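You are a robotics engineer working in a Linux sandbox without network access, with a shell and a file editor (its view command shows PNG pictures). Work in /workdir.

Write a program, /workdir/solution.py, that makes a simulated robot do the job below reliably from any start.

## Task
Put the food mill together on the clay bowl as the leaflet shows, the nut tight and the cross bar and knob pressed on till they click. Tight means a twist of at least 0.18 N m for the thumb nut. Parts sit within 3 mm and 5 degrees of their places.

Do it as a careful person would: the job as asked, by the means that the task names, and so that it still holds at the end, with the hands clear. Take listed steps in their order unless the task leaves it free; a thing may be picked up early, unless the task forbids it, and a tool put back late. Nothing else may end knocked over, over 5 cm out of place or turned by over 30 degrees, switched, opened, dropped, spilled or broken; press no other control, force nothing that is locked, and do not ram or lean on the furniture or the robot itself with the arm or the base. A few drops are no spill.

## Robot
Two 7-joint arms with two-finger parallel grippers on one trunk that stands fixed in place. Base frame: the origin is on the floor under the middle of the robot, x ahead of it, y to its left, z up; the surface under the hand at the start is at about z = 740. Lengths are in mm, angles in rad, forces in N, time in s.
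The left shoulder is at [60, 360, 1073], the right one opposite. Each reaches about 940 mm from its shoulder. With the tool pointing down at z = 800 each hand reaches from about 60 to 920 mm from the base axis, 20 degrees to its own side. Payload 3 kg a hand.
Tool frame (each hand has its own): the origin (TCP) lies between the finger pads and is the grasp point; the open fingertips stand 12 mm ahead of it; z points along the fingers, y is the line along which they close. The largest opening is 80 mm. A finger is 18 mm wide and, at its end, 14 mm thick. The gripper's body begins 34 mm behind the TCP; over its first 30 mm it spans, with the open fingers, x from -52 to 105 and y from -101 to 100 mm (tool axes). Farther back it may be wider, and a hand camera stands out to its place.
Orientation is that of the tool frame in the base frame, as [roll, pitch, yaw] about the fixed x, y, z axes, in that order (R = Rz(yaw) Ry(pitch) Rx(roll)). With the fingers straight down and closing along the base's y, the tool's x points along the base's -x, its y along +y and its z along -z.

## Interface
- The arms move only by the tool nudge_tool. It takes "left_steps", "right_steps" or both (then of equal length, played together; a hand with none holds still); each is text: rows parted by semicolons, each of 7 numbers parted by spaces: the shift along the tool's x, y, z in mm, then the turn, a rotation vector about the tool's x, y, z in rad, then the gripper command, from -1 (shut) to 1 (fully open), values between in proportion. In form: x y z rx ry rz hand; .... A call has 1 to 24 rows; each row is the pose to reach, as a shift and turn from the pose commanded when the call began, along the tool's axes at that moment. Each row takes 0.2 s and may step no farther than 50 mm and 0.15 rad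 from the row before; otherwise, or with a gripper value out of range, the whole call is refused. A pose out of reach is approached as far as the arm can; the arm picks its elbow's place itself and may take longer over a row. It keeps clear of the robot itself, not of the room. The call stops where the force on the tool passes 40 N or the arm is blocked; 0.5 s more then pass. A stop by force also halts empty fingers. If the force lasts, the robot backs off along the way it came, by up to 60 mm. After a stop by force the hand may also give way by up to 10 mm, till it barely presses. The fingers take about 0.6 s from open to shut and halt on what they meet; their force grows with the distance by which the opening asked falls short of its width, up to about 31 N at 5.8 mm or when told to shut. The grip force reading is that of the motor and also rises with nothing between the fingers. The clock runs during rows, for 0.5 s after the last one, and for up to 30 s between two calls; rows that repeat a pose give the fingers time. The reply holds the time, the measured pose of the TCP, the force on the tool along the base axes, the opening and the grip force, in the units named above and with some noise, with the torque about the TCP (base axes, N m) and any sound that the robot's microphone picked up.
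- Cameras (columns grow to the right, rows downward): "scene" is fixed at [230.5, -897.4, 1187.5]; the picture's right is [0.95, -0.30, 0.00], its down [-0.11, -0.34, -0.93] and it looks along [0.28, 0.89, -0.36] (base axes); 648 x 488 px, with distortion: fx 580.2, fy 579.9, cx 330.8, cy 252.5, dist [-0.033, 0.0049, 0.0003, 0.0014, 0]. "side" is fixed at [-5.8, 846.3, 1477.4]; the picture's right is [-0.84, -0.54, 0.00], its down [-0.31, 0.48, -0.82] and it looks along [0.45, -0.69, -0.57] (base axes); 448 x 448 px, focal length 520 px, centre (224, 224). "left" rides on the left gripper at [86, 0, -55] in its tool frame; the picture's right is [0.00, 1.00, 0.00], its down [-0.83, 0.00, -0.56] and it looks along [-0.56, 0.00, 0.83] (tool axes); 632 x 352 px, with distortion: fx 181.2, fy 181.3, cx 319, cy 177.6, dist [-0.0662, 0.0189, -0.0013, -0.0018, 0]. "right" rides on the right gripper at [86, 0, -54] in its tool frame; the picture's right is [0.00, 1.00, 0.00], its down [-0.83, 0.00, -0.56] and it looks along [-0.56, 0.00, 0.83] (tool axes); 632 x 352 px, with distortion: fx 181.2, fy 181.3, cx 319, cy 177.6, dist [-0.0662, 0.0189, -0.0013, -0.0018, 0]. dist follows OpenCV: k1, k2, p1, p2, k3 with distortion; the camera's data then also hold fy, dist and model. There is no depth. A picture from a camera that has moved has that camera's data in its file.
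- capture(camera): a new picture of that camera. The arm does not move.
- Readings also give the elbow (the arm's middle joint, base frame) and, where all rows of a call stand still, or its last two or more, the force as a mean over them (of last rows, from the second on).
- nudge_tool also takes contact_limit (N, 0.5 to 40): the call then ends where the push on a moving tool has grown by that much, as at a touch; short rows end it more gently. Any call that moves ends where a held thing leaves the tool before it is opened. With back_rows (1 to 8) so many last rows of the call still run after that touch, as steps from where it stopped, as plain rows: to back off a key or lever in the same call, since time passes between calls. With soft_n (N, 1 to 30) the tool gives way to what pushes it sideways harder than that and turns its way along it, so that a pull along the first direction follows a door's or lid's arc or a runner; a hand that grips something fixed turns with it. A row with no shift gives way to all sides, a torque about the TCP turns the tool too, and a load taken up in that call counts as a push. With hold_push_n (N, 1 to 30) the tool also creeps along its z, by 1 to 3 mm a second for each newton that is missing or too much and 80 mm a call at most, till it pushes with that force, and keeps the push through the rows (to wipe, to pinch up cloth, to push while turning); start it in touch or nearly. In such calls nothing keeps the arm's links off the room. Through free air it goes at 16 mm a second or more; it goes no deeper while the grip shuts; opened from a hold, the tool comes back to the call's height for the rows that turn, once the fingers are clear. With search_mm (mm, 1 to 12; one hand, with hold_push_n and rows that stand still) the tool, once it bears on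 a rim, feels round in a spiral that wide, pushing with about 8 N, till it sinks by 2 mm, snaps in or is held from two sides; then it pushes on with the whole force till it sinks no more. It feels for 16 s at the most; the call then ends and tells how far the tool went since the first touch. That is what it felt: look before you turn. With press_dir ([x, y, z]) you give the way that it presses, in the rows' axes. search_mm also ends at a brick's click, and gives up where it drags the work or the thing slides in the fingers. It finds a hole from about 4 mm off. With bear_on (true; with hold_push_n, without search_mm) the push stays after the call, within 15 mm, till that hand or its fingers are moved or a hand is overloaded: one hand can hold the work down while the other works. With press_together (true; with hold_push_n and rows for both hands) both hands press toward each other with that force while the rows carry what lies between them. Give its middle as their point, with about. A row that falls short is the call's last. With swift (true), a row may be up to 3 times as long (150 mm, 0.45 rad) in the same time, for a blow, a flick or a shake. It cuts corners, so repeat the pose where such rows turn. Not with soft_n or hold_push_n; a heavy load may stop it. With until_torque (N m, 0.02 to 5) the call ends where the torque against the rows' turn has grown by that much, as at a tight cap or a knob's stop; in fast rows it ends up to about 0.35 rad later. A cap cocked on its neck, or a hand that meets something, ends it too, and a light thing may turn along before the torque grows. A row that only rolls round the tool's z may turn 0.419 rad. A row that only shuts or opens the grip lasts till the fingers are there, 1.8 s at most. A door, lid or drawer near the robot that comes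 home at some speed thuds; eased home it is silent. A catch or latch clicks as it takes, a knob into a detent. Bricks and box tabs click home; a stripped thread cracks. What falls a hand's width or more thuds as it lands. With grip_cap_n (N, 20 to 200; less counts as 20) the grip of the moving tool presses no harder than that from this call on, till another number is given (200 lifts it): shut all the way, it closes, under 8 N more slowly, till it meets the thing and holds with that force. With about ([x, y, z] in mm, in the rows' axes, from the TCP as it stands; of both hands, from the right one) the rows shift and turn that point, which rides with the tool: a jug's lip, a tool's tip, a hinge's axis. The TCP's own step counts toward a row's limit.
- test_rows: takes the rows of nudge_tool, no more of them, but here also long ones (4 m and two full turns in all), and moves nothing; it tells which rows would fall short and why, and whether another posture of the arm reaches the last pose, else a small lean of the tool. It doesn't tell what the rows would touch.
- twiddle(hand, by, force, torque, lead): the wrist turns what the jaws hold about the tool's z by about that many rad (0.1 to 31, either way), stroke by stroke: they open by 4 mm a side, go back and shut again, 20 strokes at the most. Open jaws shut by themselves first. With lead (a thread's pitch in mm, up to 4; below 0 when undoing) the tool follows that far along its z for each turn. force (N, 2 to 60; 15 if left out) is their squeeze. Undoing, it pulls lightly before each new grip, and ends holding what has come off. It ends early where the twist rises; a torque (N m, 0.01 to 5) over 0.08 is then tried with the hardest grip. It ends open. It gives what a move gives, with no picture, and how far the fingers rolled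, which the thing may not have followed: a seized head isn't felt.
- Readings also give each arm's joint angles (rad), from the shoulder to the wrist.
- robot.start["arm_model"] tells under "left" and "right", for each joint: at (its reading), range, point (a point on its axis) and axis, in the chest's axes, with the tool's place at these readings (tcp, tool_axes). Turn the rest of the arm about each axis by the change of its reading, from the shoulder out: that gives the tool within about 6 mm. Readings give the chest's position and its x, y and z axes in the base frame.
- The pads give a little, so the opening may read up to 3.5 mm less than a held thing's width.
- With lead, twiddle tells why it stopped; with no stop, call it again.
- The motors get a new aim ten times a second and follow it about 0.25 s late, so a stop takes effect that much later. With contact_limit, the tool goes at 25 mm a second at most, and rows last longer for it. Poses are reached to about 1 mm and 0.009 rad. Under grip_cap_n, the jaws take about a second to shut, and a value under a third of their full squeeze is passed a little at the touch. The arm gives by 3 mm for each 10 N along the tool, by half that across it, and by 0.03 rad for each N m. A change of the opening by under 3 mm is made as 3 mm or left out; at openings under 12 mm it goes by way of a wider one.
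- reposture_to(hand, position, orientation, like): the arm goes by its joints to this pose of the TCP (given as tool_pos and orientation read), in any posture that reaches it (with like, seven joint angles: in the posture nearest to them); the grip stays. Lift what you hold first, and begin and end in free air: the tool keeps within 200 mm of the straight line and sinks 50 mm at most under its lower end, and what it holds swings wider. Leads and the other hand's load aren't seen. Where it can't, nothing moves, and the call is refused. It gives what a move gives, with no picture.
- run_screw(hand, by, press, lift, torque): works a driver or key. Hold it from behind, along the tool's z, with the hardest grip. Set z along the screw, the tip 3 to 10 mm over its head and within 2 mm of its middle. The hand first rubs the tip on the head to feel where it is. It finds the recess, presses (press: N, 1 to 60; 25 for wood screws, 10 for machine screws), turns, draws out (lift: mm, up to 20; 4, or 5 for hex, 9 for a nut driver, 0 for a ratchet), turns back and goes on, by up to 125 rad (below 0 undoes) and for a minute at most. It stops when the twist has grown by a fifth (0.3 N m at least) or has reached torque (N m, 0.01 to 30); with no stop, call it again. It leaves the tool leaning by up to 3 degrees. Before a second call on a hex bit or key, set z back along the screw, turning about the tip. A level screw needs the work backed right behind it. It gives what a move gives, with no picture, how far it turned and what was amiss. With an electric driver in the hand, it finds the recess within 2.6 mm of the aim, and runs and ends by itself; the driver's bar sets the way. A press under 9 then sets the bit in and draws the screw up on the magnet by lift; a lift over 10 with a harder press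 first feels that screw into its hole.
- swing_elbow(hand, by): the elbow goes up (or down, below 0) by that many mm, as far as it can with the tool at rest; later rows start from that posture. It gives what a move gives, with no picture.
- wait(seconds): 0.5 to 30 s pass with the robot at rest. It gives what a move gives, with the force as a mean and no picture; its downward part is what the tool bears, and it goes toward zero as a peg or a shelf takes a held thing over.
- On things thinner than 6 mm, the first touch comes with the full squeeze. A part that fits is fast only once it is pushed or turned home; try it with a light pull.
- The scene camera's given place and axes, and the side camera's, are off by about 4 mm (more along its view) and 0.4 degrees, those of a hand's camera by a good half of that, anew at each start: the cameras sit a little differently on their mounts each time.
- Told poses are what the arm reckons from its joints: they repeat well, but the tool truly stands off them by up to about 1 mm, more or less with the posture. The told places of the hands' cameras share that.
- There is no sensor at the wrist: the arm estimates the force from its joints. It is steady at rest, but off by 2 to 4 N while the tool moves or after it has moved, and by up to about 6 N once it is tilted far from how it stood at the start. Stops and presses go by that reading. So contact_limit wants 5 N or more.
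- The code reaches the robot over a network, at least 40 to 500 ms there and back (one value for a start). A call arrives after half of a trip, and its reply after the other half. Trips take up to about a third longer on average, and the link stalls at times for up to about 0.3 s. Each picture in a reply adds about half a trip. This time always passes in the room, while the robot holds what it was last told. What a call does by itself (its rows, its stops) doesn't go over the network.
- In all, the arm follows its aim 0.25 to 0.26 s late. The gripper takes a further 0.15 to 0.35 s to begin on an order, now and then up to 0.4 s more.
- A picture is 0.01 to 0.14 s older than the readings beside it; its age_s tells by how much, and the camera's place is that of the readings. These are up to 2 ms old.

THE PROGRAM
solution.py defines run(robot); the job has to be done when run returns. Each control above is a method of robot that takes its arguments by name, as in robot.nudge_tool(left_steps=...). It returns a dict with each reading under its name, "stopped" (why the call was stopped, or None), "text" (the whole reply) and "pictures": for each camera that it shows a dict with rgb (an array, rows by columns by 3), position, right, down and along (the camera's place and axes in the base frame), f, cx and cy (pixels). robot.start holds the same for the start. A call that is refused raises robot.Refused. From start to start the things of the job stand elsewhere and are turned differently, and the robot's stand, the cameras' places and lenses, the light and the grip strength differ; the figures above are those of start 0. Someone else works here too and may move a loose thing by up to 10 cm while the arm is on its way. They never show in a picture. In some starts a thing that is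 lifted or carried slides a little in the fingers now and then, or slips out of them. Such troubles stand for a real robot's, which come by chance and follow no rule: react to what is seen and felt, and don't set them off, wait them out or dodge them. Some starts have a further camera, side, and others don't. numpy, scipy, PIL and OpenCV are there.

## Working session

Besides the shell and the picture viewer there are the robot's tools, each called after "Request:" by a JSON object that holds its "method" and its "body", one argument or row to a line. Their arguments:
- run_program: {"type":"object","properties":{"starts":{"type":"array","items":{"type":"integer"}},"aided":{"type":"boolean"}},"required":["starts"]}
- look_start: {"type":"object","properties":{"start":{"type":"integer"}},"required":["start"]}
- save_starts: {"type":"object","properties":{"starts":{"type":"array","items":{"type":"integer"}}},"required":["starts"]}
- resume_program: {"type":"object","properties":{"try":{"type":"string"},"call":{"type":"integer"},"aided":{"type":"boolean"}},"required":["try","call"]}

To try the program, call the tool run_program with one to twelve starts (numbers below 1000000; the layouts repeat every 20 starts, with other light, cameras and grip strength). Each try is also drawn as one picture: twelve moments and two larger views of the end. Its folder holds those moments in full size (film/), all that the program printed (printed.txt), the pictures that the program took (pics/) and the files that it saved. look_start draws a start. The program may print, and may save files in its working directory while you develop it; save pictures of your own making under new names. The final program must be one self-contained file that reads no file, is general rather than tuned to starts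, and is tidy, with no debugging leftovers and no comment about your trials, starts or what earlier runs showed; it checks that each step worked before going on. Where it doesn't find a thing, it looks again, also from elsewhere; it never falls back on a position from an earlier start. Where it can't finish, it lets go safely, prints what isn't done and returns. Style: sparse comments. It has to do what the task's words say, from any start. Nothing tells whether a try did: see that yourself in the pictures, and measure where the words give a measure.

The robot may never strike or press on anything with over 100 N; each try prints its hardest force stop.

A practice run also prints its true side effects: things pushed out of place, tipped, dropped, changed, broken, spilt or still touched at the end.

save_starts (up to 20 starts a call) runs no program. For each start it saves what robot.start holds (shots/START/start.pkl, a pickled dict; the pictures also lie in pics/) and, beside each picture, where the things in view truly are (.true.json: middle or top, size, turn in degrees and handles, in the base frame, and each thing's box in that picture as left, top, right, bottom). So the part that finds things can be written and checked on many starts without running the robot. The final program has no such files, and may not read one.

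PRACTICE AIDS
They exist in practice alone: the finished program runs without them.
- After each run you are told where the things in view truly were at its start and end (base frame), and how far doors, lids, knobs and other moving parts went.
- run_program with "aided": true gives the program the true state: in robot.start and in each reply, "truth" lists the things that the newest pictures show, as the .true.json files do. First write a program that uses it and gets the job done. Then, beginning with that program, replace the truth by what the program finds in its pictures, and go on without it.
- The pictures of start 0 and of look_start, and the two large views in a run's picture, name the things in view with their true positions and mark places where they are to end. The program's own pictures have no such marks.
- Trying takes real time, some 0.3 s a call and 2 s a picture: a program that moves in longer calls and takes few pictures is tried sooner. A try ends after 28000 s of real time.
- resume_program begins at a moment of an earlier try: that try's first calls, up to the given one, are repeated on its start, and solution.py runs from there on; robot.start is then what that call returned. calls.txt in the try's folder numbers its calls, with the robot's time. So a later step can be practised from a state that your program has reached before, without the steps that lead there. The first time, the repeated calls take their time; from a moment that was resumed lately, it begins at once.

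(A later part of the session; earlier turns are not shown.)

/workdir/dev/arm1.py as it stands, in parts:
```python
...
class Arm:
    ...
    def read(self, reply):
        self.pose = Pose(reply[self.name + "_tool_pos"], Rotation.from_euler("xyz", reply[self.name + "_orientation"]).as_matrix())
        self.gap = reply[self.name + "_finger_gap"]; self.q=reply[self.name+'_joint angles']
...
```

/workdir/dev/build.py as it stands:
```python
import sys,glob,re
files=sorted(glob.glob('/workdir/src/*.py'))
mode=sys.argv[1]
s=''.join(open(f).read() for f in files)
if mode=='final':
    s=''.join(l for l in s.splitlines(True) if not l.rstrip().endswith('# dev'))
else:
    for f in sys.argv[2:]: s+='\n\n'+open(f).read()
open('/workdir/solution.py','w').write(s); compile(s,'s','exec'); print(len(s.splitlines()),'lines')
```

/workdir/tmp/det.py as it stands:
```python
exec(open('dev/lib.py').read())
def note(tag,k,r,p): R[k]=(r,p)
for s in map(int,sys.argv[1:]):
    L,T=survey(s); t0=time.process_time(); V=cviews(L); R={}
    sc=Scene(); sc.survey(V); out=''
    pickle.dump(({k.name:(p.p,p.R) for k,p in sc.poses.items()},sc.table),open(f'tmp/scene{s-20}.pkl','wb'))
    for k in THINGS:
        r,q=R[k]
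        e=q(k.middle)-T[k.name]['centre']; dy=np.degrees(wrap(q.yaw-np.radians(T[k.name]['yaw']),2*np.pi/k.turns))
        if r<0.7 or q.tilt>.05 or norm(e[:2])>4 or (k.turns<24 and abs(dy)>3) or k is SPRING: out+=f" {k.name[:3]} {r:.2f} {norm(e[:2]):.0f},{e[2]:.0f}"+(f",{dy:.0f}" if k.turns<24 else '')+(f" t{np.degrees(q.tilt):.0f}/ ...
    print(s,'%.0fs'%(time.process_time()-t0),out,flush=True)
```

```bash
cd /workdir && sed -n 400,740p src/h_job.py
```

```text
            scene.spot_mill(views)
        elif not scene.spot(BOWL, views):
            raise Trouble("the bowl is not where it was")
        if PADDLE in scene.mill:
            scene.refine(CRANK if kind is KNOB else PADDLE, views)
        seat = scene.seat_like(part, goal)
        tool = seat @ arm.held.inv
        note("seat", kind, seat, tool)  # dev
        self.travel(arm, tool.raised(hover))
        arm.settle(tool.raised(max(part.lead, arm.grip.drop) + 4), 12)
        return seat

    def lower(self, arm, seat):
        """Lowers the part, tapping round where it is blocked. Tells whether it has gone in."""
        part, tool = arm.load, seat @ arm.held.inv
        end = arm.grip.drop or -1.5
        for count, tap in enumerate(TAPS[:part.taps]):
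            aim = tool.moved(tap, 0.013 * (0, 1, -1)[count % 3] * UP)
            if count:
                arm.follow([arm.aim.raised(3), aim.at_height(arm.aim.p[2] + 3)])
            short = end + arm.feel(aim.raised(end), -UP, 1.8, 9 if part.clicks else 6)
            note("down", part.kind, tap, short)  # dev
            if short < max(part.leeway, end + 4):
                return True
        arm.move(arm.aim.at_height(tool.p[2] + part.lead + 18), 5)
        return False

    def press_home(self, arm):
        """The cross bar looks alike on both sides, but clicks only one way up."""
        kind, limits = arm.load.kind, [14, 18, 22, 26, 30]
        while "snap" not in arm.heard and "click" not in arm.heard:
            if not limits:
                if kind is BAR:
                    arm.held = flipped(arm.held, 2 * kind.middle[2])
                    self.turn_over(arm)
                raise Trouble(f"the {kind.name} did not click")
            limit = limits.pop(0)
            arm.feel(arm.aim.raised(-6 - 0.35 * limit), -UP, 1.2, limit)
            note("press", limit, arm.heard, arm.pose)  # dev
        self.scene.fast.add(kind)

    def insert(self, arm, goal):
        part, arm.heard = arm.load, ""
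        for _ in range(2):
            seat = self.line_up(arm, goal)
            if self.lower(arm, seat):
                break
        else:
            raise Trouble(f"the {part.kind.name} does not go on")
        if part.clicks:
            self.press_home(arm)
        self.let_go(arm, seat)

    def bring(self, part):
        """Takes the part to its seat, or to a better place on the table."""
        _, arm, tool, grip, goal = self.approach(part)
        self.grasp(part.kind, arm, tool, grip)
        arm.load = part
        self.lift(arm)
        if goal is None:
            self.turn_over(arm)
            self.clear_hands()
        elif on_table(goal):
            self.set_down(arm, goal)
        else:
            self.insert(arm, goal)

    def fetch(self, part):
        """Brings the part a step nearer to its seat, or gets out of the way what bars it."""
        scene = self.scene
        self.require(part.kind)
        start = scene.poses[part.kind]
        if scene.out_of_place and self.takings(part, start, scene.mill_moved(-scene.dragged)):
            self.drag_mill(-scene.dragged)
        elif self.takings(part, start):
            self.bring(part)
        elif blocker := self.blocker(part):
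            self.bring(blocker)
        else:
            self.drag_mill(self.way_off(part))
            self.bring(part)

    def nearest_arm(self, point):
        return min(self.arms, key=lambda arm: (arm.parked, norm(arm.shoulder - point)))

    def confirm(self, part):
        """Looks whether the part sits in its place. If it doesn't, it counts as a loose thing again."""
        scene, kind = self.scene, part.kind
        middle = scene.poses[kind](kind.middle)
        arm = self.nearest_arm(middle)
        for offsets in (((35, 85), (-35, 85)), ((75, 75), (-75, 75), (0, 55))):
            sits = scene.inspect(part, self.look_from(arm, Pose(middle, arm.aim.R), offsets))
            if sits:
                break
        if kind in scene.fast and sits is False:
            raise Trouble(f"the {kind.name} is fast but sits askew")
        scene.mill = [other for other in scene.mill if other is not kind]
        if kind in scene.fast or (sits and not part.clicks):
            scene.mill = [*(scene.mill or [BOWL]), kind]
        elif sits is None:
            del scene.poses[kind]
        return kind in scene.mill

    def mount(self, part):
        scene, kind = self.scene, part.kind
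        for _ in range(7):
            if not (kind in scene.poses and scene.over_bowl(scene.poses[kind]) and self.confirm(part)):
                self.fetch(part)
            elif kind is NUT and (kind not in scene.fast or (len(self.twists) < 3 and self.crank_askew(0.058))):
                self.tighten()
            else:
                return
        raise Trouble(f"the {kind.name} does not stay in its place")

    # ---- the nut

    def fork_crank(self, shaft, towards):
        """One hand takes the crank's pin between its fingers and swings it over the bar. Tells both hands' roles."""
        fork, _ = holding_poses(shaft, self.scene.poses[CRANK].yaw)
        for _, holder, turner in self.teams(shaft, towards, self.scene.cloud(shaft)):
            self.make_way(holder)
            if holder.reaches(backed(fork, 50).raised(60), backed(fork, 50), fork):
                break
        else:
            raise Trouble("no arm can hold the crank")
        holder.opening = 30
        self.travel(holder, backed(fork, 50))
        holder.settle(backed(fork, 30))
        if holder.feel(fork, fork.R[:, 2], 4, 8) > 4:
            raise Trouble("something is in the way to the crank's pin")
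        holder.jaws(13)
        holder.move(holding_poses(shaft, towards)[0], 4)
        poses = self.scene.poses
        poses.update({kind: poses[kind].moved(spin=(towards - poses[CRANK].yaw) * UP) for kind in (PADDLE, CRANK)})
        return holder, turner

    def crank_askew(self, angle):
        return bool(self.twists) and self.twists[-1] > angle

    def tighten(self):
        """Screws the nut on, or anew where it has clamped the crank askew, and looks how the crank sits."""
        scene = self.scene
        shaft, towards = scene.poses[PADDLE].p, scene.poses[HOPPER].yaw + 0.03
        holder, turner = self.fork_crank(shaft, towards)
        wrench = holding_poses(shaft, towards)[1]
        turner.opening = 36
        self.travel(turner, wrench.raised(60))
        turner.settle(wrench.raised(25))
        if turner.feel(wrench, -UP, 4, 8) > 3:
            raise Trouble("something is in the way to the nut")
        screwing = Screwing(holder, turner, wrench, level(towards))
        if NUT in scene.fast:
            scene.fast.remove(NUT)
            screwing.ease(3)
        screwing.run_down()
        screwing.square_crank()
        screwing.pull_tight()
        scene.fast.add(NUT)
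        self.clear_hands()
        views = self.look_from(turner, wrench.moved(CRANK_PIN * level(towards)), OVER_CRANK)
        self.twists.append(scene.crank_twist(views))
        note("twist", CRANK, math.degrees(self.twists[-1]))  # dev

    # ---- taking up play

    def centre(self, part, riders, offsets, off_centre, enough):
        """Slides the part, and the riders with it, to the middle of what bears them. Tells whether they got there."""
        scene, kind = self.scene, part.kind
        for _ in range(5):
            option = self.first_in_reach(part, self.takings(part, scene.poses[kind]))
            if option is None:
                break
            _, arm, tool, grip, _ = option
            arm.opening = grip.opening
            views = self.look_from(arm, Pose(scene.poses[kind](kind.middle), tool.R), offsets)
            scene.spot_mill(views)
            off = off_centre(views)
            note("off", kind, off)  # dev
            if norm(off) < enough:
                return True
            self.grasp(kind, arm, scene.poses[kind] @ grip.pose, grip, squeeze=20)
            arm.move(arm.aim.moved(off + 0.4 * unit(off)), 5)
            scene.poses.update({rider: scene.poses[rider].moved(off) for rider in riders})
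            arm.jaws(grip.opening)
            arm.move(backed(arm.aim, 45), 12)
        return False

    def centre_paddle(self):
        """The sieve has play in the hopper, and the cross bar goes on best over a shaft that stands in the middle."""
        self.centre(PARTS[PADDLE], (SIEVE, PADDLE), ((40, 80), (-40, 80), (0, 70)), self.scene.paddle_off_centre, 1.0)

    def align_crank(self):
        if not self.centre(PARTS[KNOB], (KNOB,), OVER_CRANK, self.scene.knob_off_line, 2.4):
            raise Trouble("the crank can't be set along the bar")
        self.aligned = True

    def centre_mill(self):
        if not self.centre(MILL_BY_BAR, PARTS, ((-110, 76), (110, 76), (0, 76)), self.scene.mill_off_centre, 1.2):
            raise Trouble("the mill can't be set in the middle of the bowl")
        self.centred = True

    # ---- when things go wrong

    def look_for_lost(self, arm):
        """Looks where the part has come down. Over the bowl it may have fallen into its place."""
        scene, part, pose = self.scene, arm.lost, arm.pose @ arm.held
        note("SLIP", part.kind, pose)  # dev
        arm.lost, arm.opening = None, arm.grip.opening
        over_seat = scene.over_bowl(pose) and scene.seats(part)
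        scene.poses[part.kind] = scene.seat_like(part, pose) if over_seat else upright((*pose.p[:2], TABLE), pose.yaw)
        arm.move(arm.aim.raised(40), 12)
        if not over_seat:
            self.look_closer(arm, part.kind, scene.poses[part.kind])

    def turn_over(self, giver):
        """The part hangs upside down in the fingers, so the other hand takes it from below."""
        part, taker = giver.load, next(arm for arm in self.arms if arm is not giver)
        giver.move(giver.aim.raised(part.lead + 20), 8)
        self.travel(giver, hand_pose((500, 0, 1050), -giver.side * math.pi / 2, math.pi / 2))
        pose = giver.pose @ giver.held
        free = [grip for grip in part.grips if grip.takes == STANDING and norm(pose(grip.pose.p) - giver.pose.p) > 42]
        grip = min(free, key=lambda grip: grip.bother - 10 * (pose @ grip.pose).R[2, 0])
        taker.opening = grip.opening
        self.travel(taker, backed(pose @ grip.pose, 90))
        taker.move(backed(pose @ grip.pose, 45))
        self.grasp(part.kind, taker, pose @ grip.pose, grip)
        giver.jaws(giver.grip.opening)
        taker.load = part
        giver.move(backed(giver.aim, 90), 15)

    def drag_mill(self, shift):
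        """Slides the mill over the table. The hopper's legs take the bowl along."""
        scene = self.scene
        option = self.first_in_reach(PARTS[HOPPER], self.draggings(shift))
        if option is None:
            raise Trouble("no hand can slide the mill")
        _, arm, tool, grip, _ = option
        arm.opening = grip.opening
        scene.spot_mill(self.look_from(arm, Pose(scene.poses[HOPPER].p, tool.R), ((40, 190), (-40, 190))))
        before = scene.poses[HOPPER]
        self.grasp(HOPPER, arm, before @ grip.pose, grip)
        start = arm.pose.p
        arm.move(arm.aim.moved(shift), 5, contact_limit=30)
        scene.poses.update(scene.mill_moved((arm.pose.p - start) * (1, 1, 0)))
        arm.jaws(grip.opening)
        arm.move(backed(arm.aim, 45), 12)
        scene.spot_mill(self.look_from(arm, Pose(scene.poses[HOPPER].p, tool.R), ((-40, 190), (40, 190))))
        scene.dragged += (scene.poses[HOPPER].p - before.p) * (1, 1, 0)
        note("dragged", BOWL, shift, scene.dragged, before, scene.poses[HOPPER])  # dev

    def put_aside(self, arm):
        part, grip = arm.load, arm.grip
        arm.move(arm.aim.raised(part.lead + 20), 8)
        for places in self.free_places(part.kind, grip.leaves, arm.aim.p):
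            cloud = self.scene.cloud(places[0].p, [part.kind])
            cost, goal = min(((strain(arm, (part.release(grip, goal) @ grip.pose).raised(3), grip.opening, cloud), goal)
                              for goal in places), key=first)
            if cost < math.inf:
                self.set_down(arm, goal)
                return
        raise Trouble(f"there is no room to put the {part.kind.name} down")

    def clear_hands(self):
        """Puts down what the hands carry, and takes them away, the more upright one first."""
        for arm in sorted(self.arms, key=lambda arm: arm.aim.R[2, 2]):
            if arm.load:
                self.put_aside(arm)
            elif not arm.parked and arm.aim.p[2] < TABLE + 200:
                arm.jaws(max(arm.opening, min(arm.gap + 14, WIDE), 30))
                with contextlib.suppress(OutOfReach):
                    arm.move(backed(arm.aim, 50), 10)
            self.park(arm)

    def persist(self, step, *arguments):
        """Tries the step again after a trouble, unless the same one keeps coming up."""
        troubles = collections.Counter()
        while True:
            try:
                if lost := [arm for arm in self.arms if arm.lost]:
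                    self.look_for_lost(lost[0])
                elif troubles:
                    self.clear_hands()
                    if sum(troubles.values()) > 1:
                        self.survey()
                return step(*arguments)
            except Trouble as trouble:
                note("TROUBLE", str(trouble))  # dev
                troubles[str(trouble)] += 1
                if troubles[str(trouble)] > (6 if isinstance(trouble, Slip) else 3) or sum(troubles.values()) > 12:
                    raise
                print(f"Trying again: {trouble}.")

    def give_up(self):
        with contextlib.suppress(Trouble):
            self.clear_hands()
        for arm in self.arms:
            with contextlib.suppress(Trouble):
                if arm.load:
                    arm.feel(arm.aim.at_height(TABLE), -UP, 5, 7)
                    self.let_go(arm, arm.pose @ arm.held)
                self.park(arm)

    # ---- the whole

    def prepare(self):
        self.require(BOWL, HOPPER)
        for _ in range(3):
            self.scene.hopper_yaw = self.choose_hopper_yaw()
            if (part := self.barred_part()) is None:
                return
            self.bring(part)

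    def assemble(self):
        self.persist(self.prepare)
        for part in PARTS.values():
            self.persist(self.mount, part)
            if part.kind is PADDLE:
                self.persist(self.centre_paddle)
        for step in (self.align_crank, self.centre_mill, self.clear_hands):
            self.persist(step)

    def left_to_do(self):
        steps = [f"fit the {kind.name}" for kind in PARTS if kind not in self.scene.mill]
        done = {"tighten the nut": NUT in self.scene.fast, "set the crank square": not self.crank_askew(0.087),
                "set the crank along the bar": self.aligned, "centre the mill": self.centred,
                "take the hands away": all(arm.parked for arm in self.arms)}
        return steps + [step for step in done if not done[step]]


def run(robot):
    job = Job(robot)
    try:
        job.assemble()
    except Trouble as trouble:
        print(f"Stopped because {trouble}.")
        job.give_up()
    left = job.left_to_do()
    print(f"Not done: {', '.join(left)}." if left else "The food mill stands assembled on the bowl.")
```

```bash
cd /workdir && (OMP_NUM_THREADS=1 python3 tmp/det.py 20 21 22 23 24 25 26 27 28 29 > tmp/det_a.txt 2>&1 &) ; OMP_NUM_THREADS=1 python3 tmp/det.py 30 31 32 33 34 35 36 37 38 39 > tmp/det_b.txt 2>&1; sleep 20; cat tmp/det_a.txt tmp/det_b.txt
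```

```text
20 33s  spr 1.02 1,0|
21 32s  spr 0.92 1,1|
22 34s  spr 0.81 1,1|
23 34s  spr 0.78 0,1|
24 35s  spr 0.60 1,-0 t90/90|
25 34s  spr 0.80 0,1|
26 40s  sie 0.61 2,2| pad 0.59 1,-1,3| spr 0.94 1,0|
27 35s  cra 0.89 1,0,0 t7/7| spr 0.94 2,1|
28 36s  spr 0.86 0,0|
29 35s  cra 0.91 2,-0,0 t9/8| spr 0.89 1,0|
30 33s  spr 0.75 2,1|
31 32s  spr 0.93 2,1|
32 32s  pad 0.68 1,-1,1| spr 0.86 2,0|
33 33s  pad 0.62 2,1,0| cra 0.82 6,-6,-0| spr 0.81 2,1|
34 35s  cra 0.94 2,-1,-0 t11/9| spr 0.94 2,0|
35 34s  nut 0.38 411,-0| cra 0.96 0,-1,-1 t11/12| spr 0.77 1,1|
36 35s  spr 0.96 3,1|
37 35s  spr 0.81 2,0|
38 36s  pad 0.69 2,-0,0| spr 0.72 3,0|
39 35s  spr 0.86 1,1|
```

```bash
cd /workdir && python3 dev/build.py final && grep -n "# dev\|note(\|log_call\|open(" solution.py; awk 'length>120' solution.py | head; python3 -m pyflakes solution.py 2>&1 | head; python3 - <<'E'
import ast,re,collections
s=open('/workdir/solution.py').read()
t=ast.parse(s)
names=[]
for n in ast.walk(t):
    if isinstance(n,(ast.FunctionDef,ast.ClassDef)): names.append(n.name)
for n in t.body:
    if isinstance(n,ast.Assign):
        for x in ast.walk(n.targets[0]):
            if isinstance(x,ast.Name): names.append(x.id)
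    if isinstance(n,(ast.Import,ast.ImportFrom)):
        for a in n.names: names.append(a.asname or a.name)
for n in set(names):
    if len(re.findall(r'\b'+re.escape(n)+r'\b',s))<2: print('unused',n)
E
md5sum solution.py; cp -r src src_059; cp solution.py solution_059.py; df -h /workdir | tail -1
```

```text
2160 lines
python3.13: No module named pyflakes
unused __matmul__
unused __call__
41b019ec67896a5de8cecda7d6782e84  solution.py
/dev/vda        252G  2.5G   79G   4% /
```

Request:
{"method": "run_program", "body": {
  "starts": [115,116,117,118,119]
}}

```text
start 115: the program ran to its end; ended at 1712 s after 862 calls; force stops 0; side effects: none; picture: runs/059_start115/film.png
truly, at the start (base frame, mm): clay bowl middle [572.0, 41.0, 781.0], turned -95.0 degrees; mill hopper middle [472.0, 355.0, 780.0], turned 3.0 degrees; sieve disc middle [389.0, 46.0, 750.0], turned -77.0 degrees; mill paddle middle [643.0, -188.0, 786.0], turned 174.0 degrees; mill spring middle [563.0, -118.0, 757.0], turned 94.0 degrees; crank arm middle [598.0, -398.0, 763.0], turned -16.0 degrees; cross bar middle [488.0, -223.0, 759.0], turned -90.0 degrees; thumb nut middle [634.0, -414.0, 747.0], turned 29.0 degrees; crank knob middle [327.0, -140.0, 759.0], turned 137.0 degrees; instruction leaflet middle [849.0, -247.0, 873.0], turned -89.0 degrees; wide drying board middle [448.0, -242.0, 748.0], turned -90.0 degrees
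truly, at the end (base frame, mm): clay bowl middle [572.0, 41.0, 781.0], turned -95.0 degrees; mill hopper middle [613.0, 53.0, 832.0], turned 106.0 degrees; sieve disc middle [572.0, 42.0, 805.0], turned 165.0 degrees; mill paddle middle [572.0, 42.0, 843.0], turned -74.0 degrees; mill spring middle [571.0, 42.0, 843.0], turned 65.0 degrees; crank arm middle [562.0, 74.0, 884.0], turned 106.0 degrees; cross bar middle [572.0, 41.0, 865.0], turned -74.0 degrees; thumb nut middle [572.0, 42.0, 887.0], turned -26.0 degrees; crank knob middle [553.0, 107.0, 898.0], turned -116.0 degrees
Trying again: the bar slipped out of the fingers.
Trying again: the nut slipped out of the fingers.
Trying again: there is no room to take the nut.
Trying again: the nut slipped out of the fingers.
Trying again: the nut slipped out of the fingers.
Trying again: the nut slipped out of the fingers.
Trying again: the left arm did not reach its aim.
The food mill stands assembled on the bowl.

start 116: the program ran to its end; ended at 1023 s after 609 calls; force stops 0; side effects: none; picture: runs/059_start116/film.png
truly, at the start (base frame, mm): clay bowl middle [551.0, 23.0, 781.0], turned -175.0 degrees; mill hopper middle [458.0, 345.0, 780.0], turned 8.0 degrees; sieve disc middle [352.0, 22.0, 750.0], turned 115.0 degrees; mill paddle middle [564.0, -208.0, 786.0], turned 163.0 degrees; mill spring middle [285.0, -235.0, 757.0], turned 119.0 degrees; crank arm middle [487.0, -447.0, 753.0], turned -9.0 degrees; cross bar middle [440.0, -215.0, 759.0], turned -90.0 degrees; thumb nut middle [662.0, -326.0, 747.0], turned -139.0 degrees; crank knob middle [580.0, -378.0, 759.0], turned -38.0 degrees; wide drying board middle [400.0, -235.0, 748.0], turned -90.0 degrees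; instruction leaflet middle [810.0, -276.0, 873.0], turned -87.0 degrees
truly, at the end (base frame, mm): clay bowl middle [551.0, 23.0, 781.0], turned -175.0 degrees; mill hopper middle [593.0, 23.0, 832.0], turned 90.0 degrees; sieve disc middle [550.0, 23.0, 805.0], turned -156.0 degrees; mill paddle middle [550.0, 23.0, 843.0], turned -89.0 degrees; mill spring middle [550.0, 23.0, 843.0], turned 148.0 degrees; crank arm middle [550.0, 57.0, 884.0], turned 91.0 degrees; cross bar middle [551.0, 23.0, 865.0], turned -90.0 degrees; thumb nut middle [550.0, 23.0, 887.0], turned -166.0 degrees; crank knob middle [549.0, 91.0, 898.0], turned 52.0 degrees
The food mill stands assembled on the bowl.

start 117: the program ran to its end; ended at 1021 s after 598 calls; force stops 0; side effects: none; picture: runs/059_start117/film.png
truly, at the start (base frame, mm): clay bowl middle [590.0, 163.0, 781.0], turned -91.0 degrees; mill hopper middle [599.0, 508.0, 780.0], turned -136.0 degrees; sieve disc middle [487.0, 384.0, 750.0], turned -83.0 degrees; mill paddle middle [626.0, -8.0, 786.0], turned -90.0 degrees; mill spring middle [376.0, -90.0, 764.0], turned -143.0 degrees; crank arm middle [480.0, -266.0, 753.0], turned -170.0 degrees; cross bar middle [450.0, -87.0, 759.0], turned -88.0 degrees; thumb nut middle [688.0, -145.0, 747.0], turned 94.0 degrees; crank knob middle [539.0, -122.0, 759.0], turned 106.0 degrees; instruction leaflet middle [839.0, -101.0, 873.0], turned -95.0 degrees; wide drying board middle [411.0, -108.0, 748.0], turned -88.0 degrees
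truly, at the end (base frame, mm): clay bowl middle [590.0, 163.0, 781.0], turned -91.0 degrees; mill hopper middle [548.0, 164.0, 832.0], turned -91.0 degrees; sieve disc middle [591.0, 162.0, 805.0], turned -172.0 degrees; mill paddle middle [590.0, 162.0, 843.0], turned -93.0 degrees; mill spring middle [590.0, 163.0, 843.0], turned 125.0 degrees; crank arm middle [589.0, 129.0, 884.0], turned -92.0 degrees; cross bar middle [590.0, 163.0, 865.0], turned -91.0 degrees; thumb nut middle [590.0, 162.0, 887.0], turned -52.0 degrees; crank knob middle [588.0, 95.0, 898.0], turned 14.0 degrees
The food mill stands assembled on the bowl.

start 118: the program ran to its end; ended at 1003 s after 594 calls; force stops 0; side effects: none; picture: runs/059_start118/film.png
truly, at the start (base frame, mm): clay bowl middle [495.0, 220.0, 781.0], turned 13.0 degrees; mill hopper middle [688.0, 567.0, 780.0], turned -92.0 degrees; sieve disc middle [694.0, 253.0, 750.0], turned -158.0 degrees; mill paddle middle [691.0, 47.0, 786.0], turned -95.0 degrees; mill spring middle [442.0, -85.0, 764.0], turned 164.0 degrees; crank arm middle [591.0, -274.0, 753.0], turned -107.0 degrees; cross bar middle [549.0, -46.0, 759.0], turned -93.0 degrees; thumb nut middle [695.0, -108.0, 747.0], turned 64.0 degrees; crank knob middle [460.0, -265.0, 759.0], turned 105.0 degrees; wide drying board middle [508.0, -63.0, 748.0], turned -93.0 degrees
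truly, at the end (base frame, mm): clay bowl middle [495.0, 220.0, 781.0], turned 13.0 degrees; mill hopper middle [454.0, 210.0, 832.0], turned -76.0 degrees; sieve disc middle [496.0, 220.0, 805.0], turned -145.0 degrees; mill paddle middle [496.0, 220.0, 843.0], turned -77.0 degrees; mill spring middle [496.0, 220.0, 843.0], turned 102.0 degrees; crank arm middle [504.0, 187.0, 884.0], turned -76.0 degrees; cross bar middle [495.0, 220.0, 865.0], turned -76.0 degrees; thumb nut middle [496.0, 220.0, 887.0], turned -128.0 degrees; crank knob middle [512.0, 154.0, 898.0], turned 29.0 degrees
The food mill stands assembled on the bowl.

start 119: the program ran to its end; ended at 920 s after 571 calls; force stops 0; side effects: none; picture: runs/059_start119/film.png
truly, at the start (base frame, mm): clay bowl middle [660.0, 135.0, 781.0], turned -91.0 degrees; mill hopper middle [801.0, 395.0, 780.0], turned -101.0 degrees; sieve disc middle [536.0, 447.0, 750.0], turned 3.0 degrees; mill paddle middle [703.0, -62.0, 786.0], turned 72.0 degrees; mill spring middle [481.0, -259.0, 764.0], turned -154.0 degrees; crank arm middle [663.0, -305.0, 753.0], turned 121.0 degrees; cross bar middle [554.0, -99.0, 759.0], turned -78.0 degrees; thumb nut middle [738.0, -194.0, 747.0], turned -7.0 degrees; crank knob middle [539.0, -338.0, 759.0], turned -124.0 degrees; wide drying board middle [519.0, -127.0, 748.0], turned -78.0 degrees
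truly, at the end (base frame, mm): clay bowl middle [660.0, 135.0, 781.0], turned -91.0 degrees; mill hopper middle [617.0, 134.0, 832.0], turned -88.0 degrees; sieve disc middle [660.0, 135.0, 805.0], turned -131.0 degrees; mill paddle middle [660.0, 135.0, 843.0], turned 90.0 degrees; mill spring middle [660.0, 136.0, 843.0], turned 113.0 degrees; crank arm middle [660.0, 102.0, 884.0], turned -89.0 degrees; cross bar middle [660.0, 136.0, 865.0], turned -88.0 degrees; thumb nut middle [660.0, 135.0, 887.0], turned -176.0 degrees; crank knob middle [661.0, 68.0, 898.0], turned 148.0 degrees
The food mill stands assembled on the bowl.
```

```bash
cd /workdir && md5sum solution.py solution_059.py && ls runs/059_start115 runs/059_start115/film && cat runs/059_start115/printed.txt
```

```text
41b019ec67896a5de8cecda7d6782e84  solution.py
41b019ec67896a5de8cecda7d6782e84  solution_059.py
runs/059_start115:
calls.txt
film
film.png
pics
printed.txt
solution.py

runs/059_start115/film:
00_0s.png
01_47s.png
02_116s.png
03_187s.png
04_275s.png
05_425s.png
06_593s.png
07_863s.png
08_1013s.png
09_1250s.png
10_1461s.png
11_1712s.png
Trying again: the bar slipped out of the fingers.
Trying again: the nut slipped out of the fingers.
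Trying again: there is no room to take the nut.
Trying again: the nut slipped out of the fingers.
Trying again: the nut slipped out of the fingers.
Trying again: the nut slipped out of the fingers.
Trying again: the left arm did not reach its aim.
The food mill stands assembled on the bowl.
```

View /workdir/runs/059_start115/film.png

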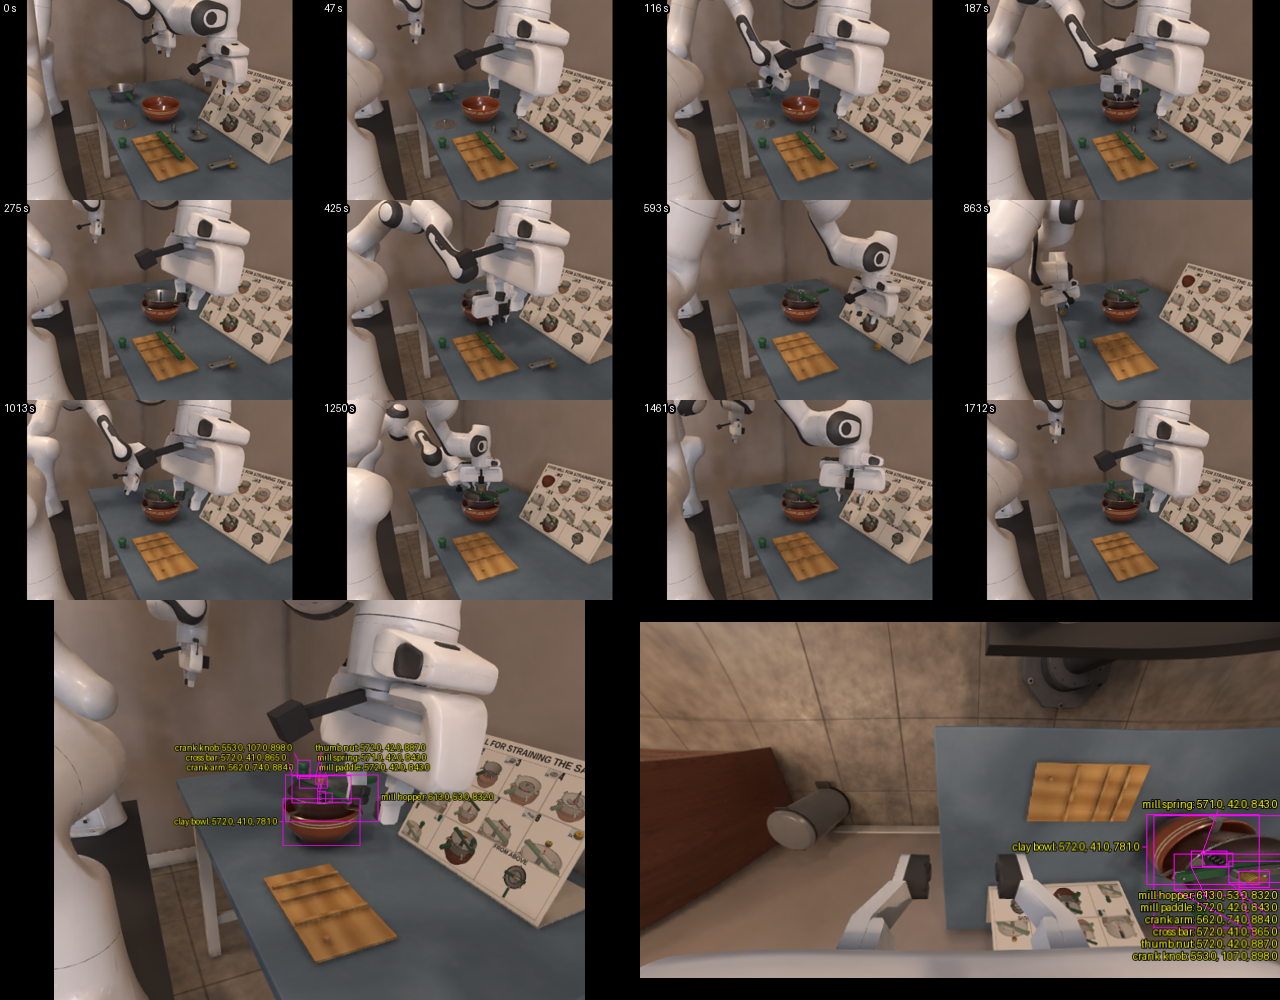

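```bash
cd /workdir && wc -l runs/059_start115/calls.txt && ls runs/059_start115/pics | wc -l && ls runs/059_start115/pics | head -8 && awk 'NR>225 && NR<470' runs/059_start115/calls.txt | cut -c1-150
```

```text
862 runs/059_start115/calls.txt
330
000_left.json
000_left.png
000_right.json
000_right.png
000_scene.json
000_scene.png
000_side.json
000_side.png
226 480.0 s test_rows
227 484.0 s nudge_tool
228 484.3 s capture
229 486.2 s nudge_tool
230 486.5 s capture
231 488.4 s nudge_tool
232 488.7 s capture
233 493.3 s nudge_tool
234 494.5 s nudge_tool
235 495.7 s nudge_tool
236 498.3 s nudge_tool
237 500.0 s nudge_tool
238 501.9 s nudge_tool
239 507.2 s nudge_tool
240 511.6 s nudge_tool
241 511.9 s capture
242 514.0 s nudge_tool
243 514.3 s capture
244 516.1 s nudge_tool
245 516.4 s capture
246 520.1 s nudge_tool
247 521.4 s nudge_tool
248 522.5 s nudge_tool
249 526.4 s nudge_tool
250 528.2 s nudge_tool
251 529.8 s nudge_tool
252 531.5 s nudge_tool
253 531.8 s capture
254 533.6 s nudge_tool
255 533.9 s capture
256 539.6 s nudge_tool
257 544.3 s nudge_tool
258 544.6 s capture
259 547.0 s nudge_tool
260 547.4 s capture
261 549.6 s nudge_tool
262 549.9 s capture
263 553.4 s test_rows
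264 555.6 s nudge_tool
265 556.0 s capture
266 557.9 s nudge_tool
267 558.3 s capture
268 560.1 s nudge_tool
269 560.4 s capture
270 562.7 s nudge_tool
271 563.9 s nudge_tool
272 566.5 s nudge_tool
273 568.1 s nudge_tool
274 569.9 s nudge_tool
275 572.9 s nudge_tool
276 574.5 s nudge_tool
277 577.5 s nudge_tool
278 577.8 s capture
279 580.3 s nudge_tool
280 580.6 s capture
281 582.9 s nudge_tool
282 583.2 s capture
283 592.7 s nudge_tool
284 594.5 s nudge_tool
285 598.1 s nudge_tool
286 602.0 s nudge_tool
287 602.2 s capture
288 605.4 s nudge_tool
289 605.7 s capture
290 608.9 s nudge_tool
291 609.1 s capture
292 614.5 s nudge_tool
293 614.8 s capture
294 619.8 s nudge_tool
295 620.0 s capture
296 624.4 s nudge_tool
297 624.7 s capture
298 627.9 s nudge_tool
299 628.3 s capture
300 631.5 s nudge_tool
301 631.8 s capture
302 637.1 s nudge_tool
303 637.5 s capture
304 642.4 s nudge_tool
305 642.7 s capture
306 663.1 s nudge_tool
307 663.4 s capture
308 665.9 s nudge_tool
309 666.2 s capture
310 668.5 s nudge_tool
311 668.9 s capture
312 675.0 s test_rows
313 676.7 s swing_elbow
314 681.2 s nudge_tool
315 681.5 s capture
316 683.4 s nudge_tool
317 683.8 s capture
318 685.6 s nudge_tool
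319 685.9 s capture
320 687.8 s nudge_tool
321 689.1 s nudge_tool
322 690.3 s nudge_tool
323 691.5 s nudge_tool
324 694.1 s nudge_tool
325 695.7 s nudge_tool
326 697.5 s nudge_tool
327 699.9 s nudge_tool
328 701.6 s nudge_tool
329 704.8 s nudge_tool
330 705.0 s capture
331 707.5 s nudge_tool
332 707.8 s capture
333 710.0 s nudge_tool
334 710.3 s capture
335 715.8 s test_rows
336 719.8 s nudge_tool
337 723.6 s nudge_tool
338 724.0 s capture
339 725.8 s nudge_tool
340 726.1 s capture
341 727.9 s nudge_tool
342 728.2 s capture
343 730.6 s nudge_tool
344 731.8 s nudge_tool
345 734.4 s nudge_tool
346 736.0 s nudge_tool
347 737.9 s nudge_tool
348 744.2 s nudge_tool
349 749.8 s nudge_tool
350 750.0 s capture
351 751.9 s nudge_tool
352 755.0 s nudge_tool
353 757.1 s nudge_tool
354 758.7 s nudge_tool
355 777.4 s nudge_tool
356 781.8 s nudge_tool
357 782.1 s test_rows
358 786.6 s nudge_tool
359 791.1 s nudge_tool
360 795.7 s nudge_tool
361 796.0 s capture
362 797.9 s nudge_tool
363 798.2 s capture
364 800.0 s nudge_tool
365 800.3 s capture
366 802.3 s nudge_tool
367 803.6 s nudge_tool
368 804.8 s nudge_tool
369 806.0 s nudge_tool
370 808.6 s nudge_tool
371 810.3 s nudge_tool
372 812.1 s nudge_tool
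373 816.9 s nudge_tool
374 818.5 s nudge_tool
375 822.0 s nudge_tool
376 825.7 s nudge_tool
377 826.0 s capture
378 828.5 s nudge_tool
379 828.8 s capture
380 831.1 s nudge_tool
381 831.4 s capture
382 843.5 s nudge_tool
383 843.8 s test_rows
384 848.8 s nudge_tool
385 853.4 s nudge_tool
386 853.7 s capture
387 855.5 s nudge_tool
388 855.8 s capture
389 857.8 s nudge_tool
390 858.1 s capture
391 860.1 s nudge_tool
392 861.4 s nudge_tool
393 862.6 s nudge_tool
394 865.2 s nudge_tool
395 866.8 s nudge_tool
396 868.6 s nudge_tool
397 872.9 s nudge_tool
398 876.9 s nudge_tool
399 877.2 s capture
400 878.9 s nudge_tool
401 882.0 s nudge_tool
402 883.6 s nudge_tool
403 885.2 s nudge_tool
404 900.0 s nudge_tool
405 904.6 s nudge_tool
406 904.9 s test_rows
407 910.1 s nudge_tool
408 915.2 s nudge_tool
409 920.2 s nudge_tool
410 920.5 s capture
411 922.4 s nudge_tool
412 922.6 s capture
413 924.5 s nudge_tool
414 924.8 s capture
415 926.8 s nudge_tool
416 928.1 s nudge_tool
417 929.4 s nudge_tool
418 930.6 s nudge_tool
419 933.2 s nudge_tool
420 934.9 s nudge_tool
421 936.7 s nudge_tool
422 942.4 s nudge_tool
423 947.0 s nudge_tool
424 949.2 s nudge_tool
425 950.8 s nudge_tool
426 953.9 s nudge_tool
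427 954.2 s capture
428 956.7 s nudge_tool
429 957.0 s capture
430 959.2 s nudge_tool
431 959.5 s capture
432 974.2 s test_rows
433 979.6 s nudge_tool
434 984.8 s nudge_tool
435 985.2 s capture
436 987.4 s swing_elbow
437 989.0 s nudge_tool
438 989.3 s capture
439 991.2 s nudge_tool
440 991.5 s capture
441 993.5 s nudge_tool
442 994.8 s nudge_tool
443 996.0 s nudge_tool
444 997.2 s nudge_tool
445 999.8 s nudge_tool
446 1001.4 s nudge_tool
447 1003.2 s nudge_tool
448 1008.6 s nudge_tool
449 1013.2 s nudge_tool
450 1017.8 s nudge_tool
451 1018.1 s capture
452 1019.7 s nudge_tool
453 1022.9 s nudge_tool
454 1024.5 s nudge_tool
455 1026.1 s nudge_tool
456 1029.3 s test_rows
457 1033.6 s nudge_tool
458 1038.0 s nudge_tool
459 1038.3 s capture
460 1040.1 s nudge_tool
461 1040.5 s capture
462 1042.4 s nudge_tool
463 1042.7 s capture
464 1044.7 s nudge_tool
465 1045.8 s nudge_tool
466 1047.1 s nudge_tool
467 1049.8 s nudge_tool
468 1051.4 s nudge_tool
469 1053.2 s nudge_tool
```

Request:
{"method": "run_program", "body": {
  "starts": [120,121,122,123,124]
}}

```text
start 120: the program ran to its end; ended at 1066 s after 625 calls; force stops 0; side effects: none; picture: runs/060_start120/film.png
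truly, at the start (base frame, mm): clay bowl middle [462.0, 95.0, 781.0], turned -90.0 degrees; mill hopper middle [576.0, 420.0, 780.0], turned -176.0 degrees; sieve disc middle [353.0, 308.0, 750.0], turned -17.0 degrees; mill paddle middle [580.0, -110.0, 786.0], turned -90.0 degrees; mill spring middle [275.0, -259.0, 757.0], turned 86.0 degrees; crank arm middle [664.0, -91.0, 753.0], turned -77.0 degrees; cross bar middle [468.0, -207.0, 759.0], turned -96.0 degrees; thumb nut middle [551.0, -404.0, 747.0], turned 120.0 degrees; crank knob middle [618.0, -319.0, 759.0], turned -21.0 degrees; instruction leaflet middle [826.0, -193.0, 873.0], turned -90.0 degrees; wide drying board middle [426.0, -223.0, 748.0], turned -96.0 degrees
truly, at the end (base frame, mm): clay bowl middle [462.0, 95.0, 781.0], turned -90.0 degrees; mill hopper middle [421.0, 85.0, 832.0], turned -77.0 degrees; sieve disc middle [462.0, 94.0, 805.0], turned 25.0 degrees; mill paddle middle [462.0, 94.0, 843.0], turned -77.0 degrees; mill spring middle [462.0, 95.0, 843.0], turned -6.0 degrees; crank arm middle [469.0, 61.0, 884.0], turned -77.0 degrees; cross bar middle [462.0, 95.0, 865.0], turned -77.0 degrees; thumb nut middle [462.0, 94.0, 887.0], turned -38.0 degrees; crank knob middle [477.0, 28.0, 898.0], turned -8.0 degrees
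The food mill stands assembled on the bowl.

start 121: the program ran to its end; ended at 1161 s after 688 calls; force stops 0; side effects: none; picture: runs/060_start121/film.png
truly, at the start (base frame, mm): clay bowl middle [524.0, 185.0, 781.0], turned -94.0 degrees; mill hopper middle [593.0, 486.0, 780.0], turned -148.0 degrees; sieve disc middle [330.0, 330.0, 750.0], turned -91.0 degrees; mill paddle middle [551.0, -16.0, 786.0], turned 107.0 degrees; mill spring middle [335.0, 148.0, 757.0], turned -89.0 degrees; crank arm middle [301.0, 210.0, 753.0], turned -26.0 degrees; cross bar middle [415.0, -85.0, 759.0], turned -97.0 degrees; thumb nut middle [638.0, -147.0, 747.0], turned 99.0 degrees; crank knob middle [550.0, -222.0, 759.0], turned 24.0 degrees; wide drying board middle [373.0, -100.0, 748.0], turned -97.0 degrees; instruction leaflet middle [820.0, -144.0, 873.0], turned -89.0 degrees
truly, at the end (base frame, mm): clay bowl middle [521.0, 186.0, 781.0], turned -96.0 degrees; mill hopper middle [562.0, 195.0, 832.0], turned 102.0 degrees; sieve disc middle [521.0, 186.0, 805.0], turned 160.0 degrees; mill paddle middle [521.0, 186.0, 843.0], turned 100.0 degrees; mill spring middle [522.0, 186.0, 843.0], turned 19.0 degrees; crank arm middle [515.0, 219.0, 884.0], turned 101.0 degrees; cross bar middle [521.0, 186.0, 865.0], turned -78.0 degrees; thumb nut middle [521.0, 186.0, 887.0], turned 143.0 degrees; crank knob middle [508.0, 252.0, 898.0], turned -144.0 degrees
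Trying again: the bar slipped out of the fingers.
Trying again: the nut slipped out of the fingers.
The food mill stands assembled on the bowl.

start 122: the program ran to its end; ended at 1103 s after 628 calls; force stops 0; side effects: none; picture: runs/060_start122/film.png
truly, at the start (base frame, mm): clay bowl middle [533.0, 32.0, 781.0], turned -88.0 degrees; mill hopper middle [698.0, 328.0, 780.0], turned -163.0 degrees; sieve disc middle [342.0, 299.0, 750.0], turned 175.0 degrees; mill paddle middle [348.0, 7.0, 786.0], turned 25.0 degrees; mill spring middle [420.0, -395.0, 757.0], turned -95.0 degrees; crank arm middle [676.0, -19.0, 753.0], turned 95.0 degrees; cross bar middle [437.0, -202.0, 759.0], turned -88.0 degrees; thumb nut middle [537.0, -308.0, 747.0], turned 138.0 degrees; crank knob middle [326.0, -454.0, 759.0], turned -103.0 degrees; instruction leaflet middle [747.0, -328.0, 873.0], turned -100.0 degrees; wide drying board middle [398.0, -223.0, 748.0], turned -88.0 degrees
truly, at the end (base frame, mm): clay bowl middle [533.0, 32.0, 781.0], turned -88.0 degrees; mill hopper middle [573.0, 20.0, 832.0], turned 74.0 degrees; sieve disc middle [532.0, 33.0, 805.0], turned -110.0 degrees; mill paddle middle [532.0, 33.0, 843.0], turned 72.0 degrees; mill spring middle [531.0, 33.0, 843.0], turned -22.0 degrees; crank arm middle [542.0, 65.0, 884.0], turned 73.0 degrees; cross bar middle [532.0, 32.0, 865.0], turned -106.0 degrees; thumb nut middle [532.0, 33.0, 887.0], turned 82.0 degrees; crank knob middle [552.0, 97.0, 898.0], turned 76.0 degrees
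The food mill stands assembled on the bowl.

start 123: the program ran to its end; ended at 1101 s after 656 calls; force stops 0; side effects: none; picture: runs/060_start123/film.png
truly, at the start (base frame, mm): clay bowl middle [700.0, 130.0, 781.0], turned -90.0 degrees; mill hopper middle [940.0, 394.0, 780.0], turned -7.0 degrees; sieve disc middle [655.0, 341.0, 750.0], turned -85.0 degrees; mill paddle middle [752.0, -49.0, 786.0], turned -170.0 degrees; mill spring middle [462.0, -268.0, 757.0], turned 15.0 degrees; crank arm middle [526.0, 209.0, 753.0], turned 11.0 degrees; cross bar middle [615.0, -158.0, 759.0], turned -89.0 degrees; thumb nut middle [850.0, -220.0, 747.0], turned 159.0 degrees; crank knob middle [695.0, -212.0, 759.0], turned 27.0 degrees; wide drying board middle [576.0, -179.0, 748.0], turned -89.0 degrees
truly, at the end (base frame, mm): clay bowl middle [700.0, 130.0, 781.0], turned -90.0 degrees; mill hopper middle [659.0, 118.0, 832.0], turned -75.0 degrees; sieve disc middle [699.0, 129.0, 805.0], turned -116.0 degrees; mill paddle middle [699.0, 129.0, 843.0], turned -74.0 degrees; mill spring middle [699.0, 129.0, 843.0], turned -61.0 degrees; crank arm middle [707.0, 97.0, 884.0], turned -75.0 degrees; cross bar middle [700.0, 129.0, 865.0], turned -75.0 degrees; thumb nut middle [699.0, 129.0, 887.0], turned 64.0 degrees; crank knob middle [716.0, 64.0, 898.0], turned 52.0 degrees
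Trying again: the nut slipped out of the fingers.
Trying again: the knob slipped out of the fingers.
The food mill stands assembled on the bowl.

start 124: the program ran to its end; ended at 1048 s after 657 calls; force stops 0; side effects: none; picture: runs/060_start124/film.png
truly, at the start (base frame, mm): clay bowl middle [690.0, 176.0, 781.0], turned -177.0 degrees; mill hopper middle [731.0, 446.0, 780.0], turned -72.0 degrees; sieve disc middle [497.0, 131.0, 750.0], turned -60.0 degrees; mill paddle middle [659.0, -417.0, 786.0], turned -152.0 degrees; mill spring middle [403.0, -75.0, 750.0], turned 103.0 degrees; crank arm middle [628.0, -311.0, 753.0], turned 171.0 degrees; cross bar middle [546.0, -107.0, 759.0], turned -84.0 degrees; thumb nut middle [727.0, -76.0, 747.0], turned -8.0 degrees; crank knob middle [660.0, -183.0, 759.0], turned -136.0 degrees; wide drying board middle [509.0, -132.0, 748.0], turned -84.0 degrees
truly, at the end (base frame, mm): clay bowl middle [690.0, 176.0, 781.0], turned -177.0 degrees; mill hopper middle [648.0, 186.0, 832.0], turned -104.0 degrees; sieve disc middle [690.0, 176.0, 805.0], turned 134.0 degrees; mill paddle middle [690.0, 176.0, 843.0], turned -105.0 degrees; mill spring middle [690.0, 176.0, 843.0], turned -55.0 degrees; crank arm middle [681.0, 143.0, 884.0], turned -105.0 degrees; cross bar middle [689.0, 175.0, 865.0], turned -104.0 degrees; thumb nut middle [690.0, 176.0, 887.0], turned 169.0 degrees; crank knob middle [672.0, 110.0, 898.0], turned 166.0 degrees
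Trying again: the paddle slipped out of the fingers.
The food mill stands assembled on the bowl.
```

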